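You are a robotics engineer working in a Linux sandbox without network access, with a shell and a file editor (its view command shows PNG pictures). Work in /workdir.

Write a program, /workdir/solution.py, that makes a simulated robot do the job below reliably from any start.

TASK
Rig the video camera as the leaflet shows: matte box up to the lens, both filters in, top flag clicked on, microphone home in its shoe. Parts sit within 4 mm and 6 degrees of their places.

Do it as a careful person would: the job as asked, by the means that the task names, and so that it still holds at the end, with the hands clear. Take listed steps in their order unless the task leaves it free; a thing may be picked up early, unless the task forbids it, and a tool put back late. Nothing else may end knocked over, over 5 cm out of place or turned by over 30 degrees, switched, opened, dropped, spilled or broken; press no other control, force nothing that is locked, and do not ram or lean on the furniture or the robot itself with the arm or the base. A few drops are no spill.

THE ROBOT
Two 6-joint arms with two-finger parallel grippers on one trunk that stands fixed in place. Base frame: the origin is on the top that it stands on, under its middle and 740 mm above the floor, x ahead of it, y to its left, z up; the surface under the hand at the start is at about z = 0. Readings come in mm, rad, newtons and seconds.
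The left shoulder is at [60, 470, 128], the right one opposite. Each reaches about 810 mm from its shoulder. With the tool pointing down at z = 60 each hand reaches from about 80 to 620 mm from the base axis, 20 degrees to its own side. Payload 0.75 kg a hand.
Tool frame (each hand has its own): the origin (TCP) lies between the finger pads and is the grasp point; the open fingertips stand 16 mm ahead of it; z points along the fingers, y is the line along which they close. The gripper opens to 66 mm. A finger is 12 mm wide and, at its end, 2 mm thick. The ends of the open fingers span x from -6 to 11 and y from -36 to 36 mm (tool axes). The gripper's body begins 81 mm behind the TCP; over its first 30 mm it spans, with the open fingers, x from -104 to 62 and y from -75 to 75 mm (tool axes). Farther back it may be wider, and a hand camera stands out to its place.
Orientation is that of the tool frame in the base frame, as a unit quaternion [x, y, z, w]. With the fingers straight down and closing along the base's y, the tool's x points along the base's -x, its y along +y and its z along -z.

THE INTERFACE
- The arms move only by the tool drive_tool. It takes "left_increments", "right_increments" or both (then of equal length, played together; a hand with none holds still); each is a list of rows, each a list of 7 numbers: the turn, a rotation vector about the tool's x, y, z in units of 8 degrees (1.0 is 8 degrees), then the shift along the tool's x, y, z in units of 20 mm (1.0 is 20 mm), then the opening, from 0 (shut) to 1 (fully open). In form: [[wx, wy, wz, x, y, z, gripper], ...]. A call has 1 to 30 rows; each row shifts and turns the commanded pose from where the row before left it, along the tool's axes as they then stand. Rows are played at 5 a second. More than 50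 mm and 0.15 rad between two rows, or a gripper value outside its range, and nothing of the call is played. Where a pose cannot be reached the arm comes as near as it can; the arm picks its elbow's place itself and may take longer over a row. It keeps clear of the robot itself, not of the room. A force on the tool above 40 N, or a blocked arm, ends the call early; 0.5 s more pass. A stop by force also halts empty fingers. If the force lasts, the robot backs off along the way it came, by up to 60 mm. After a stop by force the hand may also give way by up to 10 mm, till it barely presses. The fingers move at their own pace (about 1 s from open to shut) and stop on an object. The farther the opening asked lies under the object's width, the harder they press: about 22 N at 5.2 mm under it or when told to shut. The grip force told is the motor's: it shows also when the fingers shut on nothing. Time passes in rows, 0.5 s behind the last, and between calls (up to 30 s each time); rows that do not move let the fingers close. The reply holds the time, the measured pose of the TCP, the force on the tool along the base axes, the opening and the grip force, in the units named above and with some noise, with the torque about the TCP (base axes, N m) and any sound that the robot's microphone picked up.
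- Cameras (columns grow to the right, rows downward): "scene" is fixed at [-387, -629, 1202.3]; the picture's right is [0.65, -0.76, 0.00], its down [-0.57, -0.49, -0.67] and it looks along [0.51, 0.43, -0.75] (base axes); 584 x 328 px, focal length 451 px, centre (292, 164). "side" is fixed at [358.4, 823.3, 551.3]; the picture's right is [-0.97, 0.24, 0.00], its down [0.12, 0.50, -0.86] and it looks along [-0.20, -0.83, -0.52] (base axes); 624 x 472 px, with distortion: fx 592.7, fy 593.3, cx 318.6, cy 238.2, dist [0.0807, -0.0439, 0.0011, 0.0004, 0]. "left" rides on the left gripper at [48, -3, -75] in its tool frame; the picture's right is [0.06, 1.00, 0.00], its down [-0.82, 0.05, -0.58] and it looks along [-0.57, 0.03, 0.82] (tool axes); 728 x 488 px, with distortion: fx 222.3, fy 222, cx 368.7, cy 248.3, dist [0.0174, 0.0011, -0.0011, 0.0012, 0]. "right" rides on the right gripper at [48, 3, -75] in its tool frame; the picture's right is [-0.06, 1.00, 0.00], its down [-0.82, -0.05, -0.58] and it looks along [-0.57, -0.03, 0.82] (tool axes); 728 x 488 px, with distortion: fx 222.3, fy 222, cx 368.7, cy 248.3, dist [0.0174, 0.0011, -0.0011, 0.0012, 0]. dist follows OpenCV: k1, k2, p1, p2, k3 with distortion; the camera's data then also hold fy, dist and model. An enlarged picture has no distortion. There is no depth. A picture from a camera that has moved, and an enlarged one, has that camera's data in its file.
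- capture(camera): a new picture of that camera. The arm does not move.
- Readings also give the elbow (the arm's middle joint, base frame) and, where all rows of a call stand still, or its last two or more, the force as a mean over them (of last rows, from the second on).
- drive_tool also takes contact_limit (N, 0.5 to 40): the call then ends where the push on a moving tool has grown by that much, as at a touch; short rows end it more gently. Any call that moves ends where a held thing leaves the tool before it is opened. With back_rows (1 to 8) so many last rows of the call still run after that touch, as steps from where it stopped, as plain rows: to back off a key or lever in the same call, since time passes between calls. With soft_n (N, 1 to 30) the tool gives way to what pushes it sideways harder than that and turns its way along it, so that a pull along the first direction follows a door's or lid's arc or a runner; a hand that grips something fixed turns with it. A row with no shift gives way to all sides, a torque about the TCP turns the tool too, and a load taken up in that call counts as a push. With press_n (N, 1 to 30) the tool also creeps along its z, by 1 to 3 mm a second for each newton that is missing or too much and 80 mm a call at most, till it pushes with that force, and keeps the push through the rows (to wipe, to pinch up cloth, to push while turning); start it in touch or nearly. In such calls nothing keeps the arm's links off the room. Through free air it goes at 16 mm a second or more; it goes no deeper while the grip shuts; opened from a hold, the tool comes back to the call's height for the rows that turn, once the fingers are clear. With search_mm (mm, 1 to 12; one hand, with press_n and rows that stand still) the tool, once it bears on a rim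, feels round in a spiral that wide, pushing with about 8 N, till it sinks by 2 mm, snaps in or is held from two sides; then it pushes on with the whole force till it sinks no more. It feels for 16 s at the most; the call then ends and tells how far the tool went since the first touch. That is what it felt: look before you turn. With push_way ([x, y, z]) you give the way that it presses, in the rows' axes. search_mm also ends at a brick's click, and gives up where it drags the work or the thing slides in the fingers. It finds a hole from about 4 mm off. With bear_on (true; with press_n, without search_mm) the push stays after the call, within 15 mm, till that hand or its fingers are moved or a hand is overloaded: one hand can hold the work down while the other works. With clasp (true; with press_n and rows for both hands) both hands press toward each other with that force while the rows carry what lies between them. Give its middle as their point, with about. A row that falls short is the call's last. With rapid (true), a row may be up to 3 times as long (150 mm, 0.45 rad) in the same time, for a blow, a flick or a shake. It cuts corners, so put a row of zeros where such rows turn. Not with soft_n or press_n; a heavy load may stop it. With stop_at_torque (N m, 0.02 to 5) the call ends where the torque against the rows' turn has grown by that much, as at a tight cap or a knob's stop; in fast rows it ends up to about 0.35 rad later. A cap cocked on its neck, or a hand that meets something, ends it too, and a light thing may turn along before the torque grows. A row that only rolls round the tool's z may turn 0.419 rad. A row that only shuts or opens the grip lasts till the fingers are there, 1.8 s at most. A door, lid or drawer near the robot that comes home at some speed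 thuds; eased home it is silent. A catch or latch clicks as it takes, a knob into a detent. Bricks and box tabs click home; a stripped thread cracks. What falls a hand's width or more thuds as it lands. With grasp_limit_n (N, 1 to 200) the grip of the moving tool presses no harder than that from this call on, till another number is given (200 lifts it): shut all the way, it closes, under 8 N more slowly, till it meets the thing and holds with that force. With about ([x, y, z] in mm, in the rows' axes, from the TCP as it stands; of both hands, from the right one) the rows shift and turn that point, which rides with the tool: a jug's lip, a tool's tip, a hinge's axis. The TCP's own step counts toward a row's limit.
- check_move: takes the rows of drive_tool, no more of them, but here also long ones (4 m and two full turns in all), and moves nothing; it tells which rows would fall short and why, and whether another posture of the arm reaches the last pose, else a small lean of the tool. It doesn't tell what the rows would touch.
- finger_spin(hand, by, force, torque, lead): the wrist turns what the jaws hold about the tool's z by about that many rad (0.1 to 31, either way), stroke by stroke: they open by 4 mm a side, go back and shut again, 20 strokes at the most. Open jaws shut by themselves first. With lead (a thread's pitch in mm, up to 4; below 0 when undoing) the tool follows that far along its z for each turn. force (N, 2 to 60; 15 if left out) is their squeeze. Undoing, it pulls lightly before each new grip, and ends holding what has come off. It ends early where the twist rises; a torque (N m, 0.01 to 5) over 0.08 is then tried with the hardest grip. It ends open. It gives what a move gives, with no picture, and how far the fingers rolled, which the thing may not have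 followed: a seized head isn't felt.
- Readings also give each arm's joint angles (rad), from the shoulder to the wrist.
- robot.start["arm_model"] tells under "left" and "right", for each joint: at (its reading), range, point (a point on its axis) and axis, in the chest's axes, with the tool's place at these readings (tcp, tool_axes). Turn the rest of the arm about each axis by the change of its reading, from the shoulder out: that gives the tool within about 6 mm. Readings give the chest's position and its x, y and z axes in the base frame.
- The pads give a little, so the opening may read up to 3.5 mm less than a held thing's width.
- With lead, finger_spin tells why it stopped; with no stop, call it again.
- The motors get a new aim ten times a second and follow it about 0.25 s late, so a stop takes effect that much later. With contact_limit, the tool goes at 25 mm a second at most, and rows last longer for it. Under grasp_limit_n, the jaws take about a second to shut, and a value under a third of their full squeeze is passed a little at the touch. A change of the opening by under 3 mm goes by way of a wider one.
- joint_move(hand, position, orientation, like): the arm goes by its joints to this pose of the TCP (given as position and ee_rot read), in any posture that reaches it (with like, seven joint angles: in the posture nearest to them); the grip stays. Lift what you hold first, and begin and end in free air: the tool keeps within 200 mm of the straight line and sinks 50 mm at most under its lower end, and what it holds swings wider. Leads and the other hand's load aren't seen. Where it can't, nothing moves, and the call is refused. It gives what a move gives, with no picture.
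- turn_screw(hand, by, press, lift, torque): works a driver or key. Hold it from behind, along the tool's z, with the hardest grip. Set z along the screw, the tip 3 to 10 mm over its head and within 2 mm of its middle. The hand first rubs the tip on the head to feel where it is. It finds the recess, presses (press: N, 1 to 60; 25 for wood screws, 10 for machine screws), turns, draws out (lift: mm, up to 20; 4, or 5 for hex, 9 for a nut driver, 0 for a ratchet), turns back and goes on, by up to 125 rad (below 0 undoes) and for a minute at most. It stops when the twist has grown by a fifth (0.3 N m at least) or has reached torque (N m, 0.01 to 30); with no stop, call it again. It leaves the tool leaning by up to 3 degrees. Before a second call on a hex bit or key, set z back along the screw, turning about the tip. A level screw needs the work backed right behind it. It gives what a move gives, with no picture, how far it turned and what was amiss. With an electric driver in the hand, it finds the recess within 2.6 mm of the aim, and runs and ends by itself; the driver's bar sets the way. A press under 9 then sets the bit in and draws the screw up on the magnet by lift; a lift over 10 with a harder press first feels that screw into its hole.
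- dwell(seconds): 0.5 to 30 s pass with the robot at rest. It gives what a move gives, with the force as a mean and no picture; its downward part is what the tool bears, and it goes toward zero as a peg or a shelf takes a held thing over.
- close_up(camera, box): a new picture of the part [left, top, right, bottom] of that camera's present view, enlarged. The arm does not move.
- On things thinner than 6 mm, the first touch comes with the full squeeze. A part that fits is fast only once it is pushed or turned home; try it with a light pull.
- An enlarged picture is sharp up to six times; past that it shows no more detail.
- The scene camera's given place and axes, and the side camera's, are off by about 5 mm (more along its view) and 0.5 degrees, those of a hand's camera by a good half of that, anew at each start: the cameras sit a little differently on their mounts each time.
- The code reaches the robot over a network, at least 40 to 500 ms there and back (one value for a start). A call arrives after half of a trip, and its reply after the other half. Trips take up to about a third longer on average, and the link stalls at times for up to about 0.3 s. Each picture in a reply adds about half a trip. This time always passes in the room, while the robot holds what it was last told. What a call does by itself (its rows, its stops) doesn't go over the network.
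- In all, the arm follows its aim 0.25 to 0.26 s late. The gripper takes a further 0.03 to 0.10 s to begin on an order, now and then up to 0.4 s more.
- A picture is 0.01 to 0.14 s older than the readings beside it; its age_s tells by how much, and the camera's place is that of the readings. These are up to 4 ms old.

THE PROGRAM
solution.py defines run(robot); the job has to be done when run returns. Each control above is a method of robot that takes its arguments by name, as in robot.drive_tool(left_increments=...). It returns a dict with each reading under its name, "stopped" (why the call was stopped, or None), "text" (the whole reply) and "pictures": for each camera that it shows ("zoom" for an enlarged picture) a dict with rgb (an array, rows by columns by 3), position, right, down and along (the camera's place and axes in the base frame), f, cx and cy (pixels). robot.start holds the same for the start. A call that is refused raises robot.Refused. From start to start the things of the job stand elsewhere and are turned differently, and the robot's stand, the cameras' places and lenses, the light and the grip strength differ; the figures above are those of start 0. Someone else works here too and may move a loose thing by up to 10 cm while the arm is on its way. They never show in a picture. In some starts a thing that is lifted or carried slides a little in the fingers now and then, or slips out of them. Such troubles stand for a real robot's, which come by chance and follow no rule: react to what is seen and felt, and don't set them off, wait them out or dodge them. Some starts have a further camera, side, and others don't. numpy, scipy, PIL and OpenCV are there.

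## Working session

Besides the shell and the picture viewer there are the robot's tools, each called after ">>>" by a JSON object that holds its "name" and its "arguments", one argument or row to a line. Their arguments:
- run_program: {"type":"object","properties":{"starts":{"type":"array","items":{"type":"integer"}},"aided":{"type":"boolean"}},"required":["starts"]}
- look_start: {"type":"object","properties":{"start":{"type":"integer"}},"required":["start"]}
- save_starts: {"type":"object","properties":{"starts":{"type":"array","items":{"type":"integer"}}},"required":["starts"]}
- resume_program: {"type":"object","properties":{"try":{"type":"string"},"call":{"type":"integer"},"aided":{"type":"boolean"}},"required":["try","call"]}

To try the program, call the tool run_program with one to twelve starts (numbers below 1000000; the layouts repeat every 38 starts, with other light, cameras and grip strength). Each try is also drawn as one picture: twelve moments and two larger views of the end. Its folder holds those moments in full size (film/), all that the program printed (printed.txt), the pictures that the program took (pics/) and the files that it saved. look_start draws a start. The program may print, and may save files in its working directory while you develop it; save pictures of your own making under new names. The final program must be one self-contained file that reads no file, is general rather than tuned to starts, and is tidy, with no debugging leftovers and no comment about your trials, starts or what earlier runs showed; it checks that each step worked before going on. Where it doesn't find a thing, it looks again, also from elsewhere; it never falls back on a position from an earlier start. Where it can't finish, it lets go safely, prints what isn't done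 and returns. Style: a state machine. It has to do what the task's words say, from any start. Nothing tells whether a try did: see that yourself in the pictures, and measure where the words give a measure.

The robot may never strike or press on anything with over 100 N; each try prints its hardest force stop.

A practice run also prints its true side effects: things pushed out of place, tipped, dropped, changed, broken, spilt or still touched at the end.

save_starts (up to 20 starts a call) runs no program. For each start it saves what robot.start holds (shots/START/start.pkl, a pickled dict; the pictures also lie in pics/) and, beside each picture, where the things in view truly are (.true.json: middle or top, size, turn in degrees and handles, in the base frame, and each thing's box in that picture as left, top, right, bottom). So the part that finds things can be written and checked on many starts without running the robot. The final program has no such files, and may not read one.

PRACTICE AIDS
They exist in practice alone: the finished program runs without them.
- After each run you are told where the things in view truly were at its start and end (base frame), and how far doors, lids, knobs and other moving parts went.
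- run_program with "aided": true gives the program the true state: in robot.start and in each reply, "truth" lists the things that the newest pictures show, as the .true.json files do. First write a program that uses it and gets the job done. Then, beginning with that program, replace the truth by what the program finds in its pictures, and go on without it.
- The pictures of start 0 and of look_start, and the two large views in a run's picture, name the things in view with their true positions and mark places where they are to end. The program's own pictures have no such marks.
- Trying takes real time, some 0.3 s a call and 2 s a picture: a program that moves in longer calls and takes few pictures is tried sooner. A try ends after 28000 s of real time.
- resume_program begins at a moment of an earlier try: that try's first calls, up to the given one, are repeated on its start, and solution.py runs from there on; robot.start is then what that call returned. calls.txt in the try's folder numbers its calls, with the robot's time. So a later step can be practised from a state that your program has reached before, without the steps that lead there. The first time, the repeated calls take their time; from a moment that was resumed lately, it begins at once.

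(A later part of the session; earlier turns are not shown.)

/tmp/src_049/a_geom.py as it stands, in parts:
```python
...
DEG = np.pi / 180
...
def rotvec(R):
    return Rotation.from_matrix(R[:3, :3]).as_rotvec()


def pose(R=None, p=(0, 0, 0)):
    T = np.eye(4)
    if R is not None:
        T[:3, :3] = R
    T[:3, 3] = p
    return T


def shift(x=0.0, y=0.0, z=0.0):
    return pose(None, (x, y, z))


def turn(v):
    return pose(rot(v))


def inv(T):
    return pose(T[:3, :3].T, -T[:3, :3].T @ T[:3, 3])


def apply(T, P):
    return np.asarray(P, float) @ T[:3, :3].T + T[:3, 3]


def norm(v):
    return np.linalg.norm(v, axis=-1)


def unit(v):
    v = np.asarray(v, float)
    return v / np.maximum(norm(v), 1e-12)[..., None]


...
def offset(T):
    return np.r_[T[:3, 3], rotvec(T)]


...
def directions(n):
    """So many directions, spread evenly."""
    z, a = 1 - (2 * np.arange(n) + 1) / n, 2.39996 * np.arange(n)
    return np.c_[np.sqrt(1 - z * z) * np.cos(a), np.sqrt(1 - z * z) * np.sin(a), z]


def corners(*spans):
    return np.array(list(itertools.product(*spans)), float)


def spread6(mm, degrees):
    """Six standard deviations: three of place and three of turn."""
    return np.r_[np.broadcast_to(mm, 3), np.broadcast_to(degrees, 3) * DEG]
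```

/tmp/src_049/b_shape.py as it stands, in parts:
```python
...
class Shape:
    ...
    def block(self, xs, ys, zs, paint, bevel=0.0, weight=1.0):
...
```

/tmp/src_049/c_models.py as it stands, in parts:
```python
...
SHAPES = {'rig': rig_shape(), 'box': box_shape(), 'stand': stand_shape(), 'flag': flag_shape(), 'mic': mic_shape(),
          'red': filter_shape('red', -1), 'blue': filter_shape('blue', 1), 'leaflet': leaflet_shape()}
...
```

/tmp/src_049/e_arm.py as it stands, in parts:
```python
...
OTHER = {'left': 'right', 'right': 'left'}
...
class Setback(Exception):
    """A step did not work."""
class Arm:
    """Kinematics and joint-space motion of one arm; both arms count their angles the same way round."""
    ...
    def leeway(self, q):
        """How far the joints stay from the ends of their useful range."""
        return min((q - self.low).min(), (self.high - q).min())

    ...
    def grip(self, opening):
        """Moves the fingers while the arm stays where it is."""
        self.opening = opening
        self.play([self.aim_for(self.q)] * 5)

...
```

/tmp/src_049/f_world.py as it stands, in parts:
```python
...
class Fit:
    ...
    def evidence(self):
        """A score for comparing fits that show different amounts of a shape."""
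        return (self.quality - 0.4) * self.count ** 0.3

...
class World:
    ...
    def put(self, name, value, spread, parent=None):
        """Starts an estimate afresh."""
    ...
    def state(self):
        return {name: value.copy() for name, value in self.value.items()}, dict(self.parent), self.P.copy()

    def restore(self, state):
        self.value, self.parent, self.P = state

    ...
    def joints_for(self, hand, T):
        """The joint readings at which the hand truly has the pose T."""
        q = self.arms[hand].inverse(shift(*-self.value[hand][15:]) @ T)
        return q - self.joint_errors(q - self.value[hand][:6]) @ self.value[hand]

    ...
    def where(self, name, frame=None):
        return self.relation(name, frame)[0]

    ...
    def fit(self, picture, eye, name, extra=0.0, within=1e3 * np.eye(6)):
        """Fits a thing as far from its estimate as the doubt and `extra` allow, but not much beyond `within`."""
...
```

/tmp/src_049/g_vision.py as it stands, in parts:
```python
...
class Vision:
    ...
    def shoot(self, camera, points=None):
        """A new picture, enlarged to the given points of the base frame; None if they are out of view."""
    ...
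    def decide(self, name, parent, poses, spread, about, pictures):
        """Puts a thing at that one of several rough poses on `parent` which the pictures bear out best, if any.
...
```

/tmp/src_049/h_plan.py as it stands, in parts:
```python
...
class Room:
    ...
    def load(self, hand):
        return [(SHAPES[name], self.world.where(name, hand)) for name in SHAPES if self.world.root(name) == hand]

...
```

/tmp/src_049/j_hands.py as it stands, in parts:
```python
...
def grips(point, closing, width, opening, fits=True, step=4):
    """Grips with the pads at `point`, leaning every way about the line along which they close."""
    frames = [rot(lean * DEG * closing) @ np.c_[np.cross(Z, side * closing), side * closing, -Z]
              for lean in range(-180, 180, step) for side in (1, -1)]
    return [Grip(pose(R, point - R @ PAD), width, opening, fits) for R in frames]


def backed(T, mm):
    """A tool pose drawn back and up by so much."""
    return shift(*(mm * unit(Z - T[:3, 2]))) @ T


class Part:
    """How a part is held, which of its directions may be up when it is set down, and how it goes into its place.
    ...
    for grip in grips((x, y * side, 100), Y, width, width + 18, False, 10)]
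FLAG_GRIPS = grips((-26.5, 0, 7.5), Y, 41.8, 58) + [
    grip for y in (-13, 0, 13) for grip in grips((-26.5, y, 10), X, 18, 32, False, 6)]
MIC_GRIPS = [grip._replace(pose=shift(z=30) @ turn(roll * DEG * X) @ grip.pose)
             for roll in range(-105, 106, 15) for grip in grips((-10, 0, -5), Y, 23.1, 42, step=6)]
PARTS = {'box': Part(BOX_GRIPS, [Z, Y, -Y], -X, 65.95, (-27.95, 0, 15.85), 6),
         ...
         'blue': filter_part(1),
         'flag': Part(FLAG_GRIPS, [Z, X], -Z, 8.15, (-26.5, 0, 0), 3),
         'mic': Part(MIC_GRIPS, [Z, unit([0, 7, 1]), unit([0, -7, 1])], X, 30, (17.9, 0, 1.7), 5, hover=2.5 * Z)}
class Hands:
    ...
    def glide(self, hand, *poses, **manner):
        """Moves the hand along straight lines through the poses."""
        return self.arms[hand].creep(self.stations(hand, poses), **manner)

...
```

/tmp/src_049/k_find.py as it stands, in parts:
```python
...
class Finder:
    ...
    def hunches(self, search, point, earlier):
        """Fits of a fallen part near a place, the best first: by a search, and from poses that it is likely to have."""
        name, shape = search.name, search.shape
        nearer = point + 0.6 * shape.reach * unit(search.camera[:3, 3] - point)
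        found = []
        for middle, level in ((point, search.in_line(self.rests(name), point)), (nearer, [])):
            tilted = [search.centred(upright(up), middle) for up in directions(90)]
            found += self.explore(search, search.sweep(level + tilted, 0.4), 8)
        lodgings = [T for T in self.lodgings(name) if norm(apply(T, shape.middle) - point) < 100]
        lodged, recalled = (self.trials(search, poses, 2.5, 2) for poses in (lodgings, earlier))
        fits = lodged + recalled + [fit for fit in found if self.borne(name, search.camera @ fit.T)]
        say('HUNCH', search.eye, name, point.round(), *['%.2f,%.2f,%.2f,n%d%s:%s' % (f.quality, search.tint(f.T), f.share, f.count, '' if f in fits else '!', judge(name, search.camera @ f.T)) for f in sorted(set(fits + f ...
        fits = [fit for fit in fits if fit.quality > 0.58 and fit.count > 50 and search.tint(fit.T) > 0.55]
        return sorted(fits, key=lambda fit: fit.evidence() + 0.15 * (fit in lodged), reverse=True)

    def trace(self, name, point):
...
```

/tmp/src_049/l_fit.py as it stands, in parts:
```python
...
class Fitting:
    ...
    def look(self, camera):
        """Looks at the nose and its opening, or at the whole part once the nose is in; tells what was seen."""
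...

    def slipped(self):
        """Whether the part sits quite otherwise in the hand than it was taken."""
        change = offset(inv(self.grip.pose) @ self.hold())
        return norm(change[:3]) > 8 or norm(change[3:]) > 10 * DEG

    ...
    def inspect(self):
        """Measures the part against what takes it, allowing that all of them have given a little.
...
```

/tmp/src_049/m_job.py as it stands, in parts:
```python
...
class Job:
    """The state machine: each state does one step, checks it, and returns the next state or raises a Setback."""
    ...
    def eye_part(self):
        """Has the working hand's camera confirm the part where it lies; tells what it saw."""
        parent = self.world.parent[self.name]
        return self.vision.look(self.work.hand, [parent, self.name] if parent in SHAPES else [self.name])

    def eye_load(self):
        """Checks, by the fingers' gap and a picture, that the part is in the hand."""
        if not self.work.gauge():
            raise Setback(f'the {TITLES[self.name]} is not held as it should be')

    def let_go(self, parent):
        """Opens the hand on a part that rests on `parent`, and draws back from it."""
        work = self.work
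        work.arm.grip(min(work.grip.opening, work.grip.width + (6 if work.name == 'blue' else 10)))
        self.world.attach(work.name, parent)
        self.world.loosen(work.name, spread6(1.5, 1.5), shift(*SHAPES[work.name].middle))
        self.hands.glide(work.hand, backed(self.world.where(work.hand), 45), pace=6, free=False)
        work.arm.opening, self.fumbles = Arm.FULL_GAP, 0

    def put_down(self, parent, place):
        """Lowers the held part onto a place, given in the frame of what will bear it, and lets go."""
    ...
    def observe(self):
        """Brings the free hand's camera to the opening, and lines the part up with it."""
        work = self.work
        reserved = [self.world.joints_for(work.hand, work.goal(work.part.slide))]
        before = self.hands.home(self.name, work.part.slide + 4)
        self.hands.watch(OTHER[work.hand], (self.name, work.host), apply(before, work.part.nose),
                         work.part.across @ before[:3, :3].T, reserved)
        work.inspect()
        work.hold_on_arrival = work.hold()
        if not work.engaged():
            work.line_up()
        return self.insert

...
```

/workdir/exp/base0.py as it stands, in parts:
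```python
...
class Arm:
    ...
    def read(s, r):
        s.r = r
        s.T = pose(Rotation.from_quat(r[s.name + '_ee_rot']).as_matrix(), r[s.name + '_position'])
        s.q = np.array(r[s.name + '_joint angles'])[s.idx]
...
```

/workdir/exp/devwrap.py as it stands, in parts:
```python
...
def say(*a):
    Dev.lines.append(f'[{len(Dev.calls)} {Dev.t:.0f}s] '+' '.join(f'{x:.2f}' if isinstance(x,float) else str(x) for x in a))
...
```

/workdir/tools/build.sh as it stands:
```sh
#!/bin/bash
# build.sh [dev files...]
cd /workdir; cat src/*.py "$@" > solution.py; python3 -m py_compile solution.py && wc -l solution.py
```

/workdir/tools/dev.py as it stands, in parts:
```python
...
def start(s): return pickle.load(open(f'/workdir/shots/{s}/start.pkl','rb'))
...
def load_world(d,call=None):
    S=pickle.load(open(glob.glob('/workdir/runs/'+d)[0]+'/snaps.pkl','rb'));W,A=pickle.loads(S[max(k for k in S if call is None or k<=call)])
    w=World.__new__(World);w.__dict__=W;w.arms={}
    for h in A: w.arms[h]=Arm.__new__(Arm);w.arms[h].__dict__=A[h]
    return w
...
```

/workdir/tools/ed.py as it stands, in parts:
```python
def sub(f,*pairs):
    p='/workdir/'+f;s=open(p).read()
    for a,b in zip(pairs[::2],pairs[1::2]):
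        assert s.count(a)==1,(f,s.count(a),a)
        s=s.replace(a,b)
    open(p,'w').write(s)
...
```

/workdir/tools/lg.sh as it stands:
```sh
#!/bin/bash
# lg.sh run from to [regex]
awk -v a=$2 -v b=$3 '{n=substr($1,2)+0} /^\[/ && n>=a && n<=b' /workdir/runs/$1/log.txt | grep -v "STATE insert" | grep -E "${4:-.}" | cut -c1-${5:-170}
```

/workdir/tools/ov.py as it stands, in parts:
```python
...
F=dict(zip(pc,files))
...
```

```bash
cd /workdir; sed -n 110,329p src/j_hands.py; cat tools/dev.py
```

```text
        """Nudges the fewest joints till a frame that rides with the hand is within the tolerances of its goal."""
        arm = self.arms[hand]
        for _ in range(5):
            T, axes, points = self.world.hand_frames(hand, arm.q)
            miss = offset(inv(T @ frame) @ goal @ frame) / tolerance
            if abs(miss).max() < 1:
                return
            J = adjoint(inv(T @ frame)) @ np.r_[np.cross(points, axes).T, axes.T] / tolerance[:, None]
            steps = [np.linalg.solve((J * used).T @ (J * used) + np.eye(6) / 0.03 ** 2, (J * used).T @ miss)
                     for used in corners(*[(0, 1)] * 6)[1:]]
            best = min(steps, key=lambda step: norm(miss - J @ step) ** 2 + 0.5 * np.count_nonzero(step))
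            arm.creep([arm.q + best])

    def home(self, name, out=0.0):
        """A part's place on the rig, or so far short of it."""
        host, place = PLACES[name]
        return self.world.where(host) @ place @ shift(*(-out * PARTS[name].way))

    def miss(self, name):
        """How far a part's middle is from its place, in the axes of that place: a shift and a turn."""
        middle = shift(*SHAPES[name].middle)
        return offset(inv(self.home(name) @ middle) @ self.world.where(name) @ middle)

    def lead(self, name):
        """Where a part's leading point is, counted from its place."""
        return apply(inv(self.home(name)) @ self.world.where(name), PARTS[name].lead) - PARTS[name].lead

    def depth(self, name):
        """How far a part has gone in."""
        return PARTS[name].slide + self.lead(name) @ PARTS[name].way

    def engaged(self, name):
        part, depth = PARTS[name], self.depth(name)
        return (1.5 < depth < part.slide + 5 and norm(part.across @ self.lead(name)) < 3.5 + 0.05 * depth
                and norm(self.miss(name)[3:]) < 0.3)

    def confine(self, name):
        """Takes in that a part which has entered its opening can only slide along it."""
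        part, (host, place), depth = PARTS[name], PLACES[name], max(self.depth(name), 3)
        root = adjoint(shift(*part.nose - depth / 2 * part.way)) * spread6(0.7 + 50 * abs(part.way), 50 / depth)
        T = place @ shift(*(depth - part.slide) * part.way)
        self.world.correct(name, host, T, np.linalg.inv(root @ root.T))

    def gets_at(self, hand, grip, q):
        """Whether the open hand has room in that posture: its fingers barely, its body with some to spare."""
        room = Room(self.world, hand, grip.opening, padding=7, alone=True)
        return self.arms[hand].leeway(q) > 0 and room.clearance(q) > -2.5

    def roomy(self, hand, grip, T):
        """Whether an arm has ample room, and is not folded tight, when it holds a part just above that pose."""
        q = self.world.joints_for(hand, shift(z=LIFT) @ T @ grip.pose)
        return q[2] < self.arms[hand].high[2] - 0.35 and Room(self.world, hand, grip.opening).clearance(q) > 15

    def best_grip(self, name, options, there, before, ask=True):
        """Of these hands and grips, that with most room and least stretch for taking a part by `before` to `there`.

        Gives the hand, the grip and `there`, or None. With `ask`, the robot has to confirm that it reaches the part.
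        """
        world, here, rough, rated = self.world, self.world.where(name), [], []
        held = world.root(name) in self.arms
        here, lifted = (before, before) if held else (here, shift(z=LIFT) @ here)
        for hand, grip in options:
            arm, poses = self.arms[hand], [T @ grip.pose for T in (here, there, lifted, before)]
            leans = np.arccos(np.clip([-T[2, 2] for T in poses], -1, 1))
            if leans.max() < 93 * DEG:
                qs = np.array([world.joints_for(hand, T) for T in poses])
                leeway, bends = min(arm.leeway(q) for q in qs), np.minimum(qs[:, 2] - arm.crook, 1.1)
                failures = sum(user == hand and abs(q - qs[0]).max() < 0.2 for user, q in self.failed_grips)
                ease = min(leeway, 0.25) + bends @ [0.2, 0, 0, 0.5] - 0.2 * leans.mean() - 0.3 * failures
                if leeway > 0:
                    rough.append((ease, hand, grip, qs))
        rough.sort(key=lambda entry: entry[0])
        while rough or rated:
            if rough and (not rated or rough[-1][0] > rated[-1][0]):
                ease, hand, grip, qs = rough.pop()
                coming, leaving = (Room(world, hand, gap, alone=True) for gap in (grip.opening, grip.width + 6))
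                standoff = world.joints_for(hand, backed(here @ grip.pose, STANDOFF))
                clear = min(coming.clearance(qs[0]), leaving.clearance(qs[1]), coming.clearance(standoff) - 10)
                if clear > -2.5 and self.gets_at(hand, grip, qs[0]):
                    rated.append((ease - 0.06 * max(7 - clear, 0), hand, grip, qs))
                    rated.sort(key=lambda entry: entry[0])
            else:
                _, hand, grip, qs = rated.pop()
                drawn_in = qs[0] + [0, 0, 0.02, 0, 0, 0]
                if held or not ask or self.arms[hand].allows(drawn_in, grip.opening):
                    return hand, grip, there
        return None

    def options(self, name):
        return list(itertools.product(self.arms, PARTS[name].grips))

    def choose_grip(self, name, options, ask=True):
        """That one of these hands and grips which best serves to fit the part, or None."""
        options = [(hand, grip) for hand, grip in options if grip.fits]
        return self.best_grip(name, options, self.home(name), self.home(name, PARTS[name].slide + 8), ask)

    def neighbours(self, name):
        """All else that stands on the table: shapes and poses."""
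        return [(TRUNK, np.eye(4)), *((PEDESTAL, shift(*arm.shoulder)) for arm in self.arms.values()),
                *((SHAPES[thing], self.world.where(thing)) for thing in self.world.things() if thing != name)]

    def layovers(self, name, ups):
        """Poses for a part at free places on the table, the handiest and those most like its final one first."""
        world, shape, home, found = self.world, SHAPES[name], self.home(name), []
        spots = corners(range(80, 521, 20), range(-520, 521, 20), [15])
        spots = spots[((spots[:, :2] > world.bench[0] + 130) & (spots[:, :2] < world.bench[1] - 140)).all(1)]
        for spot in self.failed_spots:
            spots = spots[norm(spots - spot) > 60]
        gaps = np.min([-other.depth(apply(inv(T), spots)) for other, T in self.neighbours(name)], 0) - shape.reach
        spots, gaps = spots[gaps > 12], gaps[gaps > 12]
        radii = np.array([norm((spots - arm.shoulder)[:, :2]) for arm in self.arms.values()])
        cramp = 10 * np.maximum(35 - gaps, 0) + 10 * np.maximum(240 - radii.min(0), 0)
        for stretch in (*radii, radii.max(0)):
            bother = abs(stretch - 330) + 3 * np.maximum(stretch - 560, 0) + 0.5 * norm(spots - home[:3, 3]) + cramp
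            order = np.argsort(bother)
            for k, up, yaw in itertools.product(order[distinct(spots[order], 70, 4)], ups, range(0, 360, 20)):
                T = turn(yaw * DEG * Z) @ shape.resting(up)
                T = shift(*(spots[k] - apply(T, shape.middle))[:2]) @ T
                found.append((3 * np.arccos(up[2]) + norm(rotvec(inv(home) @ T)) + 0.004 * bother[k], T))
        return [T for _, T in sorted(found, key=lambda entry: entry[0])]

    def usable(self, name, options):
        """Those of the hands and grips that can get at a part where it is."""
        world, here = self.world, self.world.where(name)
        return [(hand, grip) for hand, grip in options if world.root(name) == hand
                or (here @ grip.pose)[2, 2] < 0 and self.gets_at(hand, grip, world.joints_for(hand, here @ grip.pose))]

    def choose_layover(self, name, options, ups, height=0):
        """A hand, a grip and a pose in which to set a part down, if possible one to fit it from; or None.

        Where the hand cannot come down far enough, the pose is a finger's breadth above the table.
        """
        usable, second_best = self.usable(name, options), None
        for place in self.layovers(name, ups) if usable else ():
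            T = shift(z=height) @ place
            chosen = self.best_grip(name, usable[::len(usable) // 60 | 1], T, shift(z=LIFT) @ T)
            if not chosen or not self.roomy(*chosen):
                continue
            with self.world.supposing(name, place):
                if self.choose_grip(name, self.options(name), ask=False):
                    return chosen
            if not second_best and norm(offset(inv(self.world.where(name)) @ T) / spread6(60, 30)) > 1:
                second_best = chosen
        return second_best if second_best or height else self.choose_layover(name, options, ups, 13)

    def choose_drag(self, name):
        """A hand, a way to set its shut fingertips on a part, and a pose in the open to draw the part to; or None."""
        world, shape, here, ways = self.world, SHAPES[name], self.world.where(name), []
        others = self.neighbours(name)
        plumb = apply(here, shape.middle) + np.outer(np.linspace(1, -1, 200), shape.reach * Z)
        pads = plumb[(shape.depth(apply(inv(here), plumb)) > -6).argmax()]
        touches = [grip._replace(pose=inv(here) @ grip.pose) for closing in spokes(Z, 12)[:6]
                   for grip in grips(pads, closing, 0, 1, False, 15) if grip.pose[2, 2] < -0.7]
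        for way in spokes(Z, 16):
            path = [shift(*(mm * way)) @ here for mm in range(0, 91, 15)]
            gaps = np.array([min(separation(shape, T, *other, 60) for other in others) for T in path])
            middles = np.array([apply(T, shape.middle)[:2] for T in path])
            gaps = np.c_[gaps, middles - world.bench[0] - 100, world.bench[1] - middles - 100].min(1)
            last = np.cumprod(gaps > min(gaps[0] - 3, 2)).sum() - 1
            if last > 0:
                with world.supposing(name, path[last]):
                    ways.append((gaps[last] + 2 * min(len(self.usable(name, self.options(name)[::3])), 20), path[last]))
        for _, T in sorted(ways, key=lambda entry: -entry[0]):
            chosen = self.best_grip(name, itertools.product(self.arms, touches), T, shift(z=LIFT) @ T)
            if chosen:
                return chosen
        return None

    def watch(self, hand, names, spot, axes, reserved=()):
        """Brings a free hand to where its camera best shows how two things meet at a spot, along the given axes.

        What the other hand's camera sees is taken into account, and its reserved postures are kept free.
        """
        world, other = self.world, OTHER[hand]
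        scene = [(SHAPES[name], world.where(name), world.blockers(name, other, hand)) for name in names]

        def knowledge(C):
            ray = spot - C[:3, 3]
            focal = 5 * norm(ray)
            lens = Lens(focal, centre=300 - Lens(focal, centre=(0, 0)).project(apply(inv(C), spot)))
            covariance = np.outer(ray, ray) * 0.005 ** 2
            for shape, B, blockers in scene:
                sight = Sight(lens, shape, inv(C) @ B, seen_from(C, blockers), most=150, spacing=14)
                J = sight.across @ adjoint(inv(B) @ shift(*spot)) / sight.scale[:, None] / (0.4 + 0.002 * norm(ray))
                information = J.T @ (J * sight.weight[:, None]) + np.diag(spread6(2, 0.4) ** -2)
                covariance += np.linalg.inv(information)[:3, :3] + np.eye(3) / (1 + len(sight))
            return np.linalg.inv(covariance)

        known = 0.3 * knowledge(world.where(eye_of(other)))
        room = Room(world, hand, reserved=reserved)
        for distances in ((140, 190, 250), (330, 420, 520)):
            views = [(np.trace(axes @ np.linalg.inv(known + knowledge(C)) @ axes.T), q)
                     for q, C in room.viewpoints(spot, distances)]
            if self.visit(room, [q for _, q in sorted(views, key=lambda view: view[0])]):
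                return True
        return False

    def overlook(self, spot, radius, eyes):
        """Brings a hand's camera to a free view round a spot, unlike those from earlier eyes; tells which hand."""
        world = self.world
        around = spot + radius * directions(40) * [1, 1, 0.3]

        def fault(C, blockers):
            P = apply(inv(C), around)
            free = self.vision.lens[hand].inside(self.vision.lens[hand].project(P))
            for shape, B, grow in seen_from(C, blockers) + [(world.shape(hand), world.where(hand, eye_of(hand)), 1)]:
                free &= shape.hit(inv(B)[:3, 3], apply(inv(B), P), grow) > 1
            ray = C[:3, 3] - spot
            alike = any(unit(ray) @ unit(eye - spot) > 0.87 for eye in eyes)
            return alike - free.mean() - 0.2 * unit(ray)[2] + 0.001 * norm(ray)

        for hand in sorted(self.arms, key=lambda hand: norm(spot - self.arms[hand].shoulder)):
            self.park(OTHER[hand])
            room, others = Room(world, hand), world.blockers(None, None, hand)
            views = room.viewpoints(spot, 1.5 * radius + np.array([130, 210, 300]))
            if self.visit(room, [q for q, _ in sorted(views, key=lambda view: fault(view[1], others))]):
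                return hand
        return None


import os
os.environ['OMP_NUM_THREADS']='1';os.environ['OPENBLAS_NUM_THREADS']='1'
import glob,json,pickle,time,sys
for _f in sorted(glob.glob('/workdir/src/*.py')): exec(compile(open(_f).read(),_f,'exec'))
sys.path.insert(0,'/workdir/tools')
from mont import mont
np.set_printoptions(suppress=True,precision=2,linewidth=200)
TRUE={'video camera':'rig','matte box':'box','red filter':'red','blue filter':'blue','top flag':'flag','orange microphone':'mic','filter stand':'stand','leaflet':'leaflet'}
def truepose(t): return pose(rot(Z*t['yaw']*DEG),[t['centre'][0],t['centre'][1],t['foot_top_z'][0]])
def truth(s):
    th={}
    for f in glob.glob(f'/workdir/shots/{s%38}/pics/*.true.json'):
        for t in json.load(open(f))['things']: th[TRUE[t['name']]]=truepose(t)
    return th
def start(s): return pickle.load(open(f'/workdir/shots/{s}/start.pkl','rb'))
def campose(p):
    R=np.c_[p['right'],p['down'],p['along']];u,_,v=np.linalg.svd(R);return pose(u@v,p['position'])
def overlay(pic,shape,T,blockers=(),im=None,col=(0,255,0),gamma=.6,k=1):
    if im is None:
        im=np.uint8(255*(pic.rgb/255)**gamma)
        if k!=1: im=cv2.resize(im,None,fx=k,fy=k,interpolation=cv2.INTER_CUBIC)
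    s=Sight(pic,shape,T,blockers,spacing=4/k)
    for u,v in (s.uv+.5)*k-.5:
        im[int(round(v)),int(round(u))]=col
    return im

Arm.allows=lambda s,*q: True
def load_world(d,call=None):
    S=pickle.load(open(glob.glob('/workdir/runs/'+d)[0]+'/snaps.pkl','rb'));W,A=pickle.loads(S[max(k for k in S if call is None or k<=call)])
    w=World.__new__(World);w.__dict__=W;w.arms={}
    for h in A: w.arms[h]=Arm.__new__(Arm);w.arms[h].__dict__=A[h]
    return w
def true_world(s):
    from types import SimpleNamespace as NS
    r=NS(start=start(s));w=World({h:Arm(r,h,[]) for h in OTHER});v=Vision(r,w)
    for n,T in truth(s).items():
        if n in IN_STAND: w.put(n,IN_STAND[n],spread6(1,1),'stand')
        else: w.put(n,T,spread6(1,1));w.lost.discard(n)
    w.bench=w.where("rig")[:2,3]+BENCH
    return w,v
```

```bash
cd /workdir; cat > /tmp/a.py <<'E'
exec(open('tools/dev.py').read())
S=pickle.load(open('runs/050_start223/snaps.pkl','rb'));print([k for k in S if 440<k<640])
for c in (457,471,509,528,567,620):
    w=load_world('050_start223',c);F=w.where('flag');H=w.where('right');a=w.arms['right']
    g=min(FLAG_GRIPS,key=lambda g:norm(offset(inv(F@g.pose)@H)/spread6(5,3)))
    G=F@g.pose;q=w.joints_for('right',G)
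    tips=apply(G,corners((-1.35,8.25),(-g.opening/2,g.opening/2),[15]))
    print(c,g.width,'miss',(H-G)[:3,3],'rot',rotvec(inv(G)@H)/DEG,'dq',(a.q-q)/DEG,'q',q,'lee %.2f'%a.leeway(q),'tipz',tips[:,2].min().round(1),apply(H,corners((-1.35,8.25),(-g.opening/2,g.opening/2),[15]))[:,2].min().round(1))
print(a.low,a.high)
E
python3 /tmp/a.py; sed -n 60,187p src/e_arm.py; python3 tools/ov.py 050_start223 3 0.8 455 457 509
```

```text
[446, 450, 457, 461, 464, 471, 475, 479, 487, 490, 498, 502, 509, 513, 516, 528, 530, 532, 534, 544, 558, 560, 567, 571, 574, 581, 585, 589, 597, 600, 609, 613, 620, 624, 627, 634, 638]
457 41.8 miss [1.93 3.5  7.87] rot [-0.37 -0.37 -0.11] dq [-0.34 -0.74 -0.94  0.13  1.31 -0.31] q [1.34 0.41 1.93 0.1  1.45 0.01] lee 0.65 tipz 4.6 12.6
471 41.8 miss [1.52 3.44 7.92] rot [-0.09 -0.5  -0.35] dq [-0.14 -0.85 -0.84 -0.03  1.19 -0.38] q [1.34 0.41 1.93 0.1  1.45 0.01] lee 0.65 tipz 4.5 12.5
509 41.8 miss [1.58 2.82 7.13] rot [ 0.14  0.04 -0.04] dq [-0.01 -0.67 -0.95 -0.12  1.64 -0.17] q [ 1.21  0.25  2.2  -0.03  1.33 -0.12] lee 0.77 tipz 4.9 12.0
528 41.8 miss [-0.33 -0.28  5.64] rot [-0.04  0.48  0.06] dq [ 0.04 -0.6  -0.35  0.05  1.43  0.  ] q [ 1.21  0.25  2.2  -0.03  1.33 -0.12] lee 0.77 tipz 4.9 10.6
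567 41.8 miss [-1.13  3.61  7.64] rot [ 0.05 -0.05 -0.24] dq [ 0.15 -0.85 -1.03  0.1   1.83 -0.32] q [ 1.68  0.18  2.31 -0.04  1.29 -0.13] lee 0.69 tipz 4.7 12.4
620 41.8 miss [-0.87  2.46  6.87] rot [0.06 0.01 0.04] dq [ 0.23 -0.74 -0.73  0.16  1.45 -0.19] q [ 1.44  0.27  2.17 -0.21  1.31 -0.31] lee 0.78 tipz 5.3 12.1
[-2.95 -1.72  0.5  -2.95  0.2  -2.95] [2.95 1.12 3.01 2.95 2.1  2.95]
        return np.array([waist, lean - self.crook, bend + self.crook, np.arctan2(R[1, 2], R[0, 2]),
                         np.arccos(np.clip(R[2, 2], -1, 1)), np.arctan2(R[2, 1], -R[2, 0])])

    def leeway(self, q):
        """How far the joints stay from the ends of their useful range."""
        return min((q - self.low).min(), (self.high - q).min())

    def within_range(self, q):
        """The nearest posture that the joints allow. An arm that is too straight draws its wrist in."""
        if q[2] < self.low[2] - 0.1:
            T, _, points = self.frames(q)
            wrist = points[3] - self.shoulder
            q = self.inverse(shift(*(0.995 * (self.upper + self.fore) * unit(wrist) - wrist)) @ T)
        return np.clip(q, self.low - 0.1, self.high + 0.1)

    def take(self, reply):
        """Takes in the readings of a reply, and any sounds of a catch."""
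        self.note(pose(Rotation.from_quat(reply[self.name + '_ee_rot']).as_matrix(), reply[self.name + '_position']))
        self.gap = reply[self.name + '_finger_gap']
        self.sounds += re.findall(r'\b(?:click|snap|pop)', reply['text'].lower())

    def note(self, reading):
        self.reading, self.q = reading, self.inverse(reading)

    def row(self, A, B):
        """The row that takes the tool from one pose to another."""
        step = offset(inv(A) @ B)
        return np.r_[step[3:] / (8 * DEG), step[:3] / 20, np.clip(self.opening / self.FULL_GAP, 0, 1)].tolist()

    def allows(self, q, opening):
        """Whether the robot lets the arm take this posture with the fingers so far open, its own body being near."""
        key = *q.round(3), opening
        if key not in self.verdicts:
            if abs(self.gap - opening) > 2:
                self.grip(opening)
            poses = [self.aim] + [self.forward(step) for step in np.linspace(self.q, self.aim_for(q), 12)]
            rows = [self.row(A, B) for A, B in zip(poses, poses[1:])]
            reply = self.robot.check_move(**{self.name + '_increments': rows})
            self.verdicts[key] = f' {len(rows)} (' not in reply['text']
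        return self.verdicts[key]

    def play(self, aims):
        """Sends a row for each set of joint angles; tells why the robot stopped early, if it did."""
        rows = []
        for q in aims:
            T = self.forward(q)
            step, self.aim = offset(inv(self.aim) @ T), T
            n = int(max(norm(step[:3]) / 48, norm(step[3:]) / 0.145)) + 1
            rows += [self.row(nudge(step * k / n), nudge(step * (k + 1) / n)) for k in range(n)]
        known, self.aim_known = self.aim_known, False
        for first in range(0, len(rows), 30):
            reply = self.robot.drive_tool(**{self.name + '_increments': rows[first:first + 30]})
            self.take(reply)
            if reply['stopped'] or 'as far as the arm can' in reply['text']:
                self.aim = self.forward(self.aim_for(self.q))
                return reply['stopped'] or 'out of reach'
        self.aim_known = known
        return None

    def anchor(self):
        """Rows count from the commanded pose, which drifts; a move to a given pose makes it known. Needs free air."""
        T = self.forward(self.aim_for(self.q))
        try:
            self.take(self.robot.joint_move(hand=self.name, position=T[:3, 3].tolist(),
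                                            orientation=Rotation.from_matrix(T[:3, :3]).as_quat().tolist()))
        except self.robot.Refused:
            return
        self.aim, self.aim_known = T, True

    def aim_for(self, q, way=0.0, push=NO_PUSH):
        """The command that brings the joints to q against weight and friction, and pushes: a force, a tool point."""
        T, axes, points = self.frames(q)
        torque = np.cross(axes, apply(T, push[1]) - points) @ push[0] / 1000
        middles = points[1:3].mean(0), points[2:4].mean(0), apply(T, (-15, 0, -120))
        for last, at, weight in zip((2, 3, 6), middles, self.WEIGHTS):
            torque[:last] += np.cross(axes, at - points)[:last, 2] * weight / 1000
        friction = self.FRICTION + self.learnt[:, 1]
        friction[1] += 1.3e-3 * abs(torque[1])
        return q + self.GIVE * torque + self.learnt[:, 0] + way * friction

    def grip(self, opening):
        """Moves the fingers while the arm stays where it is."""
        self.opening = opening
        self.play([self.aim_for(self.q)] * 5)

    def between(self, a, b, mm, angle):
        """Joint angles from a to b, in steps of the tool no longer than given."""
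        poses = [self.forward(a + s * (b - a)) for s in np.linspace(0, 1, 7)]
        steps = np.array([offset(inv(A) @ B) for A, B in zip(poses, poses[1:])])
        n = int(np.ceil(6 * max(norm(steps[:, :3]).max() / mm, norm(steps[:, 3:]).max() / angle) + 1e-9))
        return [a + (b - a) * k / n for k in range(1, n + 1)]

    def travel(self, stations, pace=30.0):
        """Goes through the stations, starting and stopping gently."""
        self.anchor()
        aims, a = [], self.q
        for b in stations:
            n = len(self.between(a, b, pace, pace * 0.0045)) + 2
            speed = np.minimum(np.minimum(np.arange(1, n + 1), np.arange(n, 0, -1)), 3)
            aims += [self.aim_for(a + s * (b - a)) for s in np.cumsum(speed) / speed.sum()]
            a = b
        stopped = self.play(aims + aims[-1:])
        if stopped:
            raise Setback(f'the {self.name} arm was stopped on its way ({stopped})')

    def creep(self, stations, pace=3.0, free=True, push=NO_PUSH):
        """Moves finely: each joint is aimed ahead by what its friction takes, and relaxed at the end.

        In free air the result also refines what is known of each joint's sag and friction.
        """
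        aims, a, way = [], self.q, np.zeros(6)
        for b in stations:
            turned = np.where(abs(b - a) * self.LEVER > 0.05, np.sign(b - a), way)
            steps = ([a] if (turned != way)[:3].any() else []) + self.between(a, b, pace, pace * 0.008)
            aims += [self.aim_for(q, turned, push) for q in steps]
            a, way = b, turned
        stopped = self.play(aims + aims[-1:] * 2 + [self.aim_for(a, 0.0, push)])
        self.aim_known &= norm((self.forward(a) - self.reading)[:3, 3]) < 10
        for j in np.flatnonzero(way) if free and self.aim_known else ():
            row, doubt = np.array([1, way[j]]), self.learnt_doubt[j]
            doubt += np.diag([5e-4, 2.5e-4]) ** 2
            gain = doubt @ row / (row @ doubt @ row + 2e-3 ** 2)
            doubt -= np.outer(gain, row @ doubt)
            learnt = self.learnt[j] + gain * np.clip(a[j] - self.q[j], -8e-3, 8e-3)
            self.learnt[j] = np.clip(learnt, (-8e-3, -1.5e-3), (8e-3, 4e-3))
        return stopped
```

View /workdir/view/a.png

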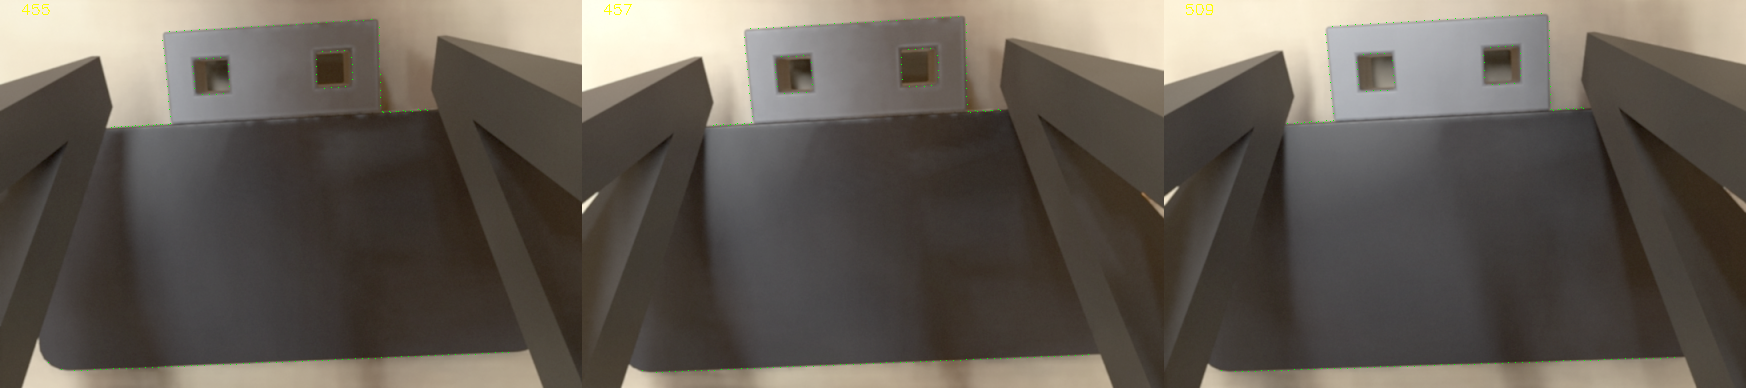

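```bash
cd /workdir; cp -r src /tmp/src_050; cat > /tmp/e.py <<'E'
from ed import sub
sub('src/j_hands.py',
'''FLAG_GRIPS = grips((-26.5, 0, 7.5), Y, 41.8, 58) + [
    grip for y in (-13, 0, 13) for grip in grips((-26.5, y, 10), X, 18, 32, False, 6)]
MIC_GRIPS = [grip._replace(pose=shift(z=30) @ turn(roll * DEG * X) @ grip.pose)
''',
'''# Fingers that come from the flag's underside and lean over its plate clear that only at the back of the block.
FLAG_GRIPS = [*(grip for grip in grips((-26.5, 0, 7.5), Y, 41.8, 58) if grip.pose[0, 2] > 0 or grip.pose[2, 2] < -0.2),
              *(grip for grip in grips((-31, 0, 5.5), Y, 41.8, 58, False) if grip.pose[2, 2] > 0.9),
              *(grip for y in (-13, 0, 13) for grip in grips((-26.5, y, 10), X, 18, 32, False, 6)
                if grip.pose[2, 2] < 0)]
MIC_AXIS = shift(z=30)
MIC_GRIPS = [grip._replace(pose=MIC_AXIS @ turn(roll * DEG * X) @ grip.pose)
''')
sub('src/l_fit.py',
'''    def slipped(self):
''',
'''    def rolled(self):
        """Looks from two sides for the microphone's foot, which its body can hide; tells if it points elsewhere."""
        world = self.world
        around = apply(world.where('mic') @ MIC_AXIS, 45 * directions(30))
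        pictures = {hand: self.vision.shoot(hand, around) for hand in (self.hand, OTHER[self.hand])}
        before, T = world.state(), world.where('mic', self.hand)
        poses = [T @ MIC_AXIS @ turn(roll * DEG * X) @ inv(MIC_AXIS) for roll in range(0, 360, 20)]
        self.vision.decide('mic', self.hand, poses, spread6(1.5, (7, 2, 2)), T @ MIC_AXIS, pictures)
        say('ROLL', rotvec(inv(T) @ world.where('mic', self.hand)) / DEG)  # DEV
        if norm(rotvec(inv(T) @ world.where('mic', self.hand))) > 18 * DEG:
            return True
        world.restore(before)
        return False

    def slipped(self):
''')
sub('src/m_job.py',
'''                         work.part.across @ before[:3, :3].T, reserved)
        work.inspect()
''',
'''                         work.part.across @ before[:3, :3].T, reserved)
        if self.name == 'mic' and work.rolled():
            raise Setback('the microphone has rolled in the fingers')
        work.inspect()
''',
'''        """Has the working hand's camera confirm the part where it lies; tells what it saw."""
        parent = self.world.parent[self.name]
        return self.vision.look(self.work.hand, [parent, self.name] if parent in SHAPES else [self.name])
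''',
'''        """Has the working hand's camera confirm the part where it lies; tells what it saw.

        A part that seems sunk in the table has toppled.
        """
        name, parent = self.name, self.world.parent[self.name]
        seen = self.vision.look(self.work.hand, [parent, name] if parent in SHAPES else [name])
        if apply(self.world.where(name), SHAPES[name].points)[:, 2].min() > -10:
            return seen
        self.finder.fallen[name] = self.world.where(name)
        return []
''')
sub('src/k_find.py',
'''        return sorted(fits, key=lambda fit: fit.evidence() + 0.15 * (fit in lodged), reverse=True)
''',
'''        square = [fit for fit in fits if abs((search.camera @ fit.T)[2, :3]).max() > 0.95]
        return sorted(fits, key=lambda fit: fit.evidence() + 0.1 * (lodged + square).count(fit), reverse=True)
''')
E
PYTHONPATH=tools python3 /tmp/e.py; cat tools/resume.py; cat exp/miconly.py; cat tools/bd.sh tools/final.sh; grep -n "rolled\|decide" exp/*.py
```

```text
# resume.py run call fallenname : dev build that continues from a snapshot
import sys;sys.path.insert(0,'/workdir/tools')
from rec import *
import base64,zlib
R=Rec(sys.argv[1]);S=pickle.load(open(R.d+'/snaps.pkl','rb'))[int(sys.argv[2])]
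for k,v in R.S['pictures'].items(): v['rgb']=np.zeros(np.asarray(Image.open(R.d+f'/pics/000_{k}.png').convert('RGB')).shape,np.uint8)
blob=base64.b64encode(zlib.compress(pickle.dumps((R.S,S)))).decode()
open('/workdir/exp/resume.py','w').write(f'''
import base64,zlib
_jinit=Job.__init__
def _jinit2(s,robot):
    S0,S=pickle.loads(zlib.decompress(base64.b64decode("{blob}")));W,A=pickle.loads(S)
    robot.start=S0;_jinit(s,robot);s.world.__dict__.update(W)
    for h in A: s.arms[h].__dict__.update(A[h])
    n="{sys.argv[3]}"
    if n in SHAPES: s.finder.drop(n,s.world.where(n))
    s.work=Fitting(s.hands,'box','left',PARTS['box'].grips[0]);s.sounds=s.arms['left'].sounds=s.arms['right'].sounds=['snap']*s.mounted('flag')
Job.__init__=_jinit2
''')
os.system('/workdir/tools/build.sh exp/devwrap.py exp/job.py exp/resume.py')
_seated=Job.seated
Job.seated=lambda s,name,mm: name!='mic' or _seated(s,name,mm)
def check_box(s): s.reviewed=True;Dev.out[-1]+=' '+' '.join(Dev.depths);return s.choose
Job.check_box=check_box
Dev.depths=[]
_ins3=Fitting.inspect
def _ins4(F):
    _ins3(F);Dev.depths.append('%.1f'%F.depth())
Fitting.inspect=_ins4
#!/bin/bash
/workdir/tools/build.sh exp/devwrap.py exp/job.py
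#!/bin/bash
cd /workdir; cat src/*.py | grep -v '# DEV' > solution.py; python3 -m py_compile solution.py && wc -l solution.py; awk 'length>120' solution.py
```

```bash
cd /workdir; echo "Job.fast=lambda s,n: True" >> exp/miconly.py; python3 tools/resume.py 050_start223 446 flag
```

```text
2564 solution.py
```

>>> {"name": "resume_program", "arguments": {
  "try": "050_start223",
  "call": 446
}}

```text
start 223: the program ran to its end; ended at 2087 s after 359 calls; force stops 0; side effects: none; picture: runs/051_start223/film.png
truly, at the start (base frame, mm): matte box middle [145.0, -162.0, 75.0], turned -142.0 degrees; red filter middle [500.0, 295.0, 61.0], turned -105.0 degrees; blue filter middle [512.0, 342.0, 61.0], turned -105.0 degrees; orange microphone middle [305.0, 261.0, 22.0], turned -157.0 degrees; top flag middle [136.0, -325.0, 8.0], turned 112.0 degrees; video camera middle [318.0, 70.0, 88.0], turned -90.0 degrees; leaflet middle [523.0, 2.0, 133.0], turned -89.0 degrees; filter stand middle [506.0, 318.0, 15.0], turned -105.0 degrees
truly, at the end (base frame, mm): matte box middle [318.0, -17.0, 97.0], turned -90.0 degrees; red filter middle [319.0, 2.0, 136.0], turned -90.0 degrees; blue filter middle [319.0, -10.0, 136.0], turned -90.0 degrees; orange microphone middle [305.0, 261.0, 22.0], turned -157.0 degrees; top flag middle [278.0, -201.0, 3.0], turned 98.0 degrees; video camera middle [318.0, 70.0, 88.0], turned -90.0 degrees; filter stand middle [507.0, 318.0, 15.0], turned -105.0 degrees
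  [26] -Z15(116,-194,3) ? r42 lean39 >set_down+X0(220,-180,49)
set_down: the right arm was stopped on its way (stopped in row 15 (right hand): the held thing left the tool; the commanded pose is now the measured one)
  [66] -Z15(33,-189,3) ? r0 lean0 >drag-Z15(123,-189,3)
  [88] -Z15(120,-186,3) ? r42 lean39 >set_down+X0(280,-220,49)
  [111] +X0(279,-221,45) ? r42 lean26 >fit
  [138] -Z15(269,-173,2) ? r0 lean0 >drag-Z15(179,-173,2)
  [160] -Z15(184,-172,3) ? r42 lean39 >set_down+X0(280,-220,49)
  [182] +X0(280,-220,47) ? r42 lean26 >fit
  [201] -Z15(279,-196,2) ? r0 lean0 >drag-Z15(189,-196,2)
  [223] -Z15(194,-194,3) ? r42 lean39 >set_down+X0(280,-220,49)
  [248] +X0(281,-219,49) ? r42 lean26 >fit
  [268] -Z15(280,-198,3) ? r0 lean0 >drag-Z15(190,-198,3)
  [290] -Z15(195,-197,3) ? r42 lean39 >set_down+X0(280,-220,49)
  [315] -Z15(195,-198,3) ? r42 lean39 >set_down+X0(280,-220,49)
  [341] +X1(279,-220,49) ? r42 lean26 >fit
Not in place: top flag, microphone
RELOC; RELOC; RELOC; RELOC
```

```bash
cd /workdir; tools/lg.sh 051_start223 26 42 "" 150; tools/lg.sh 051_start223 96 120 "" 150;  tools/lg.sh 051_start223 232 252 "" 150; grep -n -i "thud\|left the tool" runs/051_start223/calls.txt | cut -c1-220 | head -20
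```

```text
[26 1050s] PLAN [26] -Z15(116,-194,3) ? r42 lean39 >set_down+X0(220,-180,49)
[26 1050s] STATE approach flag
[29 1056s]   fit right flag q0.86 n255 s2 (-0.5 0.9 0.9 | -0.6 -0.3 -0.0) 
[31 1060s]   fit right flag q0.89 n191 s1 (-0.4 0.4 -0.1 | -0.4 -0.0 0.1) 
[33 1064s]   fit right flag q0.90 n176 s2 (-0.3 0.6 0.0 | -0.6 0.3 0.2) 
[34 1067s]  trim (-0.1 -0.4 -1.9 | -0.3 0.0 -0.1) 1 (0.1 -0.0 -0.8 | -0.3 0.3 -0.1)
[34 1067s] STATE grasp flag
[36 1069s]   fit right flag q0.84 n125 s1 (1.1 -0.1 0.3 | -0.1 1.0 1.1) 
[36 1069s] STATE lift flag right gap 41.10 (0.7 0.0 -1.1 | 0.0 1.1 -1.0)
[38 1074s]   fit right flag q0.93 n125 s0 (-0.1 -0.4 -0.1 | 0.6 -0.2 -0.6) 
[38 1074s] STATE set_down flag right gap 41.10 (0.7 0.0 -1.0 | 0.3 1.0 -0.2)
[40 1081s] REPLY stopped in row 15 (right hand): the held thing left the tool; the commanded pose is now the measured one ['stopped in row 15 (right h
[40 1081s] SETBACK the right arm was stopped on its way (stopped in row 15 (right hand): the held thing left the tool; the commanded pose is now the m
[40 1081s] STATE recover flag right gap 0.00 (0.7 0.0 -1.0 | 0.3 1.0 -0.2)
[97 1247s]  trim (-0.2 0.6 -2.1 | -0.1 0.0 -0.3) 2 (0.4 0.7 -0.2 | -0.2 0.5 -0.2)
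[97 1247s] STATE grasp flag
[99 1248s]   fit right flag q0.94 n125 s0 (0.9 -1.7 -0.2 | -0.3 0.4 -1.9) 
[99 1248s] STATE lift flag right gap 41.10 (1.2 -0.4 0.1 | -1.3 0.8 1.4)
[101 1254s]   fit right flag q0.94 n126 s0 (0.0 0.0 -0.1 | -0.1 -0.5 0.2) 
[101 1254s] STATE set_down flag right gap 41.10 (1.2 -0.5 0.5 | -1.3 0.4 1.2)
[104 1262s]   fit right flag q0.89 n124 s0 (-0.1 0.1 0.7 | 0.0 1.2 -0.0) 
[107 1275s] STATE choose flag
[107 1275s] STATE plan flag
[111 1284s] PLAN [111] +X0(279,-221,45) ? r42 lean26 >fit
[111 1284s] STATE approach flag
[114 1290s]   fit right flag q0.10 n333 s3 (-1.2 -0.8 2.3 | 2.7 1.0 1.5) 
[114 1290s]   fit right flag q0.12 n305 s12 (-1.6 5.4 14.5 | -2.5 -5.5 12.3) WIDE
[114 1290s] STATE relocate flag
[118 1297s]   fit right flag q0.00 n267 s0 (0.0 0.0 0.0 | -0.0 -0.0 0.0) 
[234 1704s]  trim (-0.1 -0.7 -1.8 | -0.0 0.1 -0.2) 4 (0.3 0.4 -0.4 | -0.2 0.5 -0.4)
[234 1704s] STATE grasp flag
[236 1706s]   fit right flag q0.93 n128 s0 (1.3 -0.9 -0.1 | -0.1 0.5 -0.6) 
[236 1706s] STATE lift flag right gap 41.10 (0.9 -0.2 -0.0 | -0.6 0.9 0.3)
[238 1711s]   fit right flag q0.93 n128 s0 (-0.0 -0.1 -0.3 | 0.1 -0.5 0.1) 
[238 1711s] STATE set_down flag right gap 41.10 (0.8 -0.3 0.4 | -0.5 0.3 0.3)
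[241 1720s]   fit right flag q0.88 n155 s1 (-0.1 0.2 2.5 | 0.1 -1.2 0.2) 
[244 1733s] STATE choose flag
[244 1733s] STATE plan flag
[248 1743s] PLAN [248] +X0(281,-219,49) ? r42 lean26 >fit
[248 1743s] STATE approach flag
[251 1749s]   fit right flag q0.17 n332 s19 (-6.9 4.5 -6.3 | -1.0 -3.7 1.8) 
[251 1749s]   fit right flag q0.22 n357 s7 (-7.4 2.1 -11.2 | 3.3 5.1 -4.9) WIDE
[251 1749s] STATE relocate flag
```

```bash
cd /workdir; cat > /tmp/e.py <<'E'
from ed import sub
sub('src/j_hands.py',
"Part(FLAG_GRIPS, [Z, X], -Z","Part(FLAG_GRIPS, [Z, X, unit([7, 0, -1])], -Z")
sub('src/m_job.py',
'''        """Opens the hand on a part that rests on `parent`, and draws back from it."""
        work = self.work
''',
'''        """Opens the hand on a part that rests on `parent`, and draws back; on the table, first out from under it."""
        work = self.work
''',
'''        self.hands.glide(work.hand, backed(self.world.where(work.hand), 45), pace=6, free=False)
        work.arm.opening, self.fumbles = Arm.FULL_GAP, 0

    def put_down''',
'''        way = [self.world.where(work.hand)]
        if parent is None:
            way.append(way[0] @ shift(-4 * way[0][2, 0], 0, -18))
        self.hands.glide(work.hand, *way[1:], backed(way[-1], 45), pace=6, free=False)
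        work.arm.opening, self.fumbles = Arm.FULL_GAP, 0

    def put_down''')
E
PYTHONPATH=tools python3 /tmp/e.py; python3 tools/resume.py 050_start223 446 none
```

```text
2567 solution.py
```

>>> {"name": "resume_program", "arguments": {
  "try": "050_start223",
  "call": 446
}}

```text
start 223: the program ran to its end; ended at 1333 s after 189 calls; force stops 0; side effects: none; picture: runs/052_start223/film.png
truly, at the start (base frame, mm): matte box middle [145.0, -162.0, 75.0], turned -142.0 degrees; red filter middle [500.0, 295.0, 61.0], turned -105.0 degrees; blue filter middle [512.0, 342.0, 61.0], turned -105.0 degrees; orange microphone middle [305.0, 261.0, 22.0], turned -157.0 degrees; top flag middle [136.0, -325.0, 8.0], turned 112.0 degrees; video camera middle [318.0, 70.0, 88.0], turned -90.0 degrees; leaflet middle [523.0, 2.0, 133.0], turned -89.0 degrees; filter stand middle [506.0, 318.0, 15.0], turned -105.0 degrees
truly, at the end (base frame, mm): matte box middle [319.0, -17.0, 97.0], turned -90.0 degrees; red filter middle [320.0, 2.0, 136.0], turned -90.0 degrees; blue filter middle [320.0, -10.0, 136.0], turned -90.0 degrees; orange microphone middle [319.0, 133.0, 190.0], turned -90.0 degrees; top flag middle [320.0, -61.0, 172.0], turned -90.0 degrees; video camera middle [319.0, 70.0, 88.0], turned -90.0 degrees; filter stand middle [507.0, 318.0, 15.0], turned -105.0 degrees
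  [16] -Z15(115,-194,2) ? r42 lean39 >set_down+X8(220,-180,36)
  [42] +X7(222,-179,38) ? r42 lean33 >fit
The video camera is rigged.
flag b0 0.6>-1.2; mic b0 -1.2>0.4
```

```bash
cd /workdir; grep ROLL runs/052_start223/log.txt; cat > exp/roll.py <<'E'
_plan9=Job.plan
def plan(s):
    if s.name=='mic' and s.attempts['mic']==1:
        r=[47,-40,28,-30,60,0][int(abs(s.robot.start['left_position'][0]*10))%6]
        print('inject roll',r)
        s.world.put('mic',s.world.where('mic')@MIC_AXIS@turn(r*DEG*X)@inv(MIC_AXIS),spread6(2,2))
    return _plan9(s)
Job.plan=plan
E
tools/build.sh exp/devwrap.py exp/job.py exp/miconly.py exp/roll.py
```

```text
[149 1256s] ROLL [-0.08 -0.16  0.05]
2574 solution.py
```

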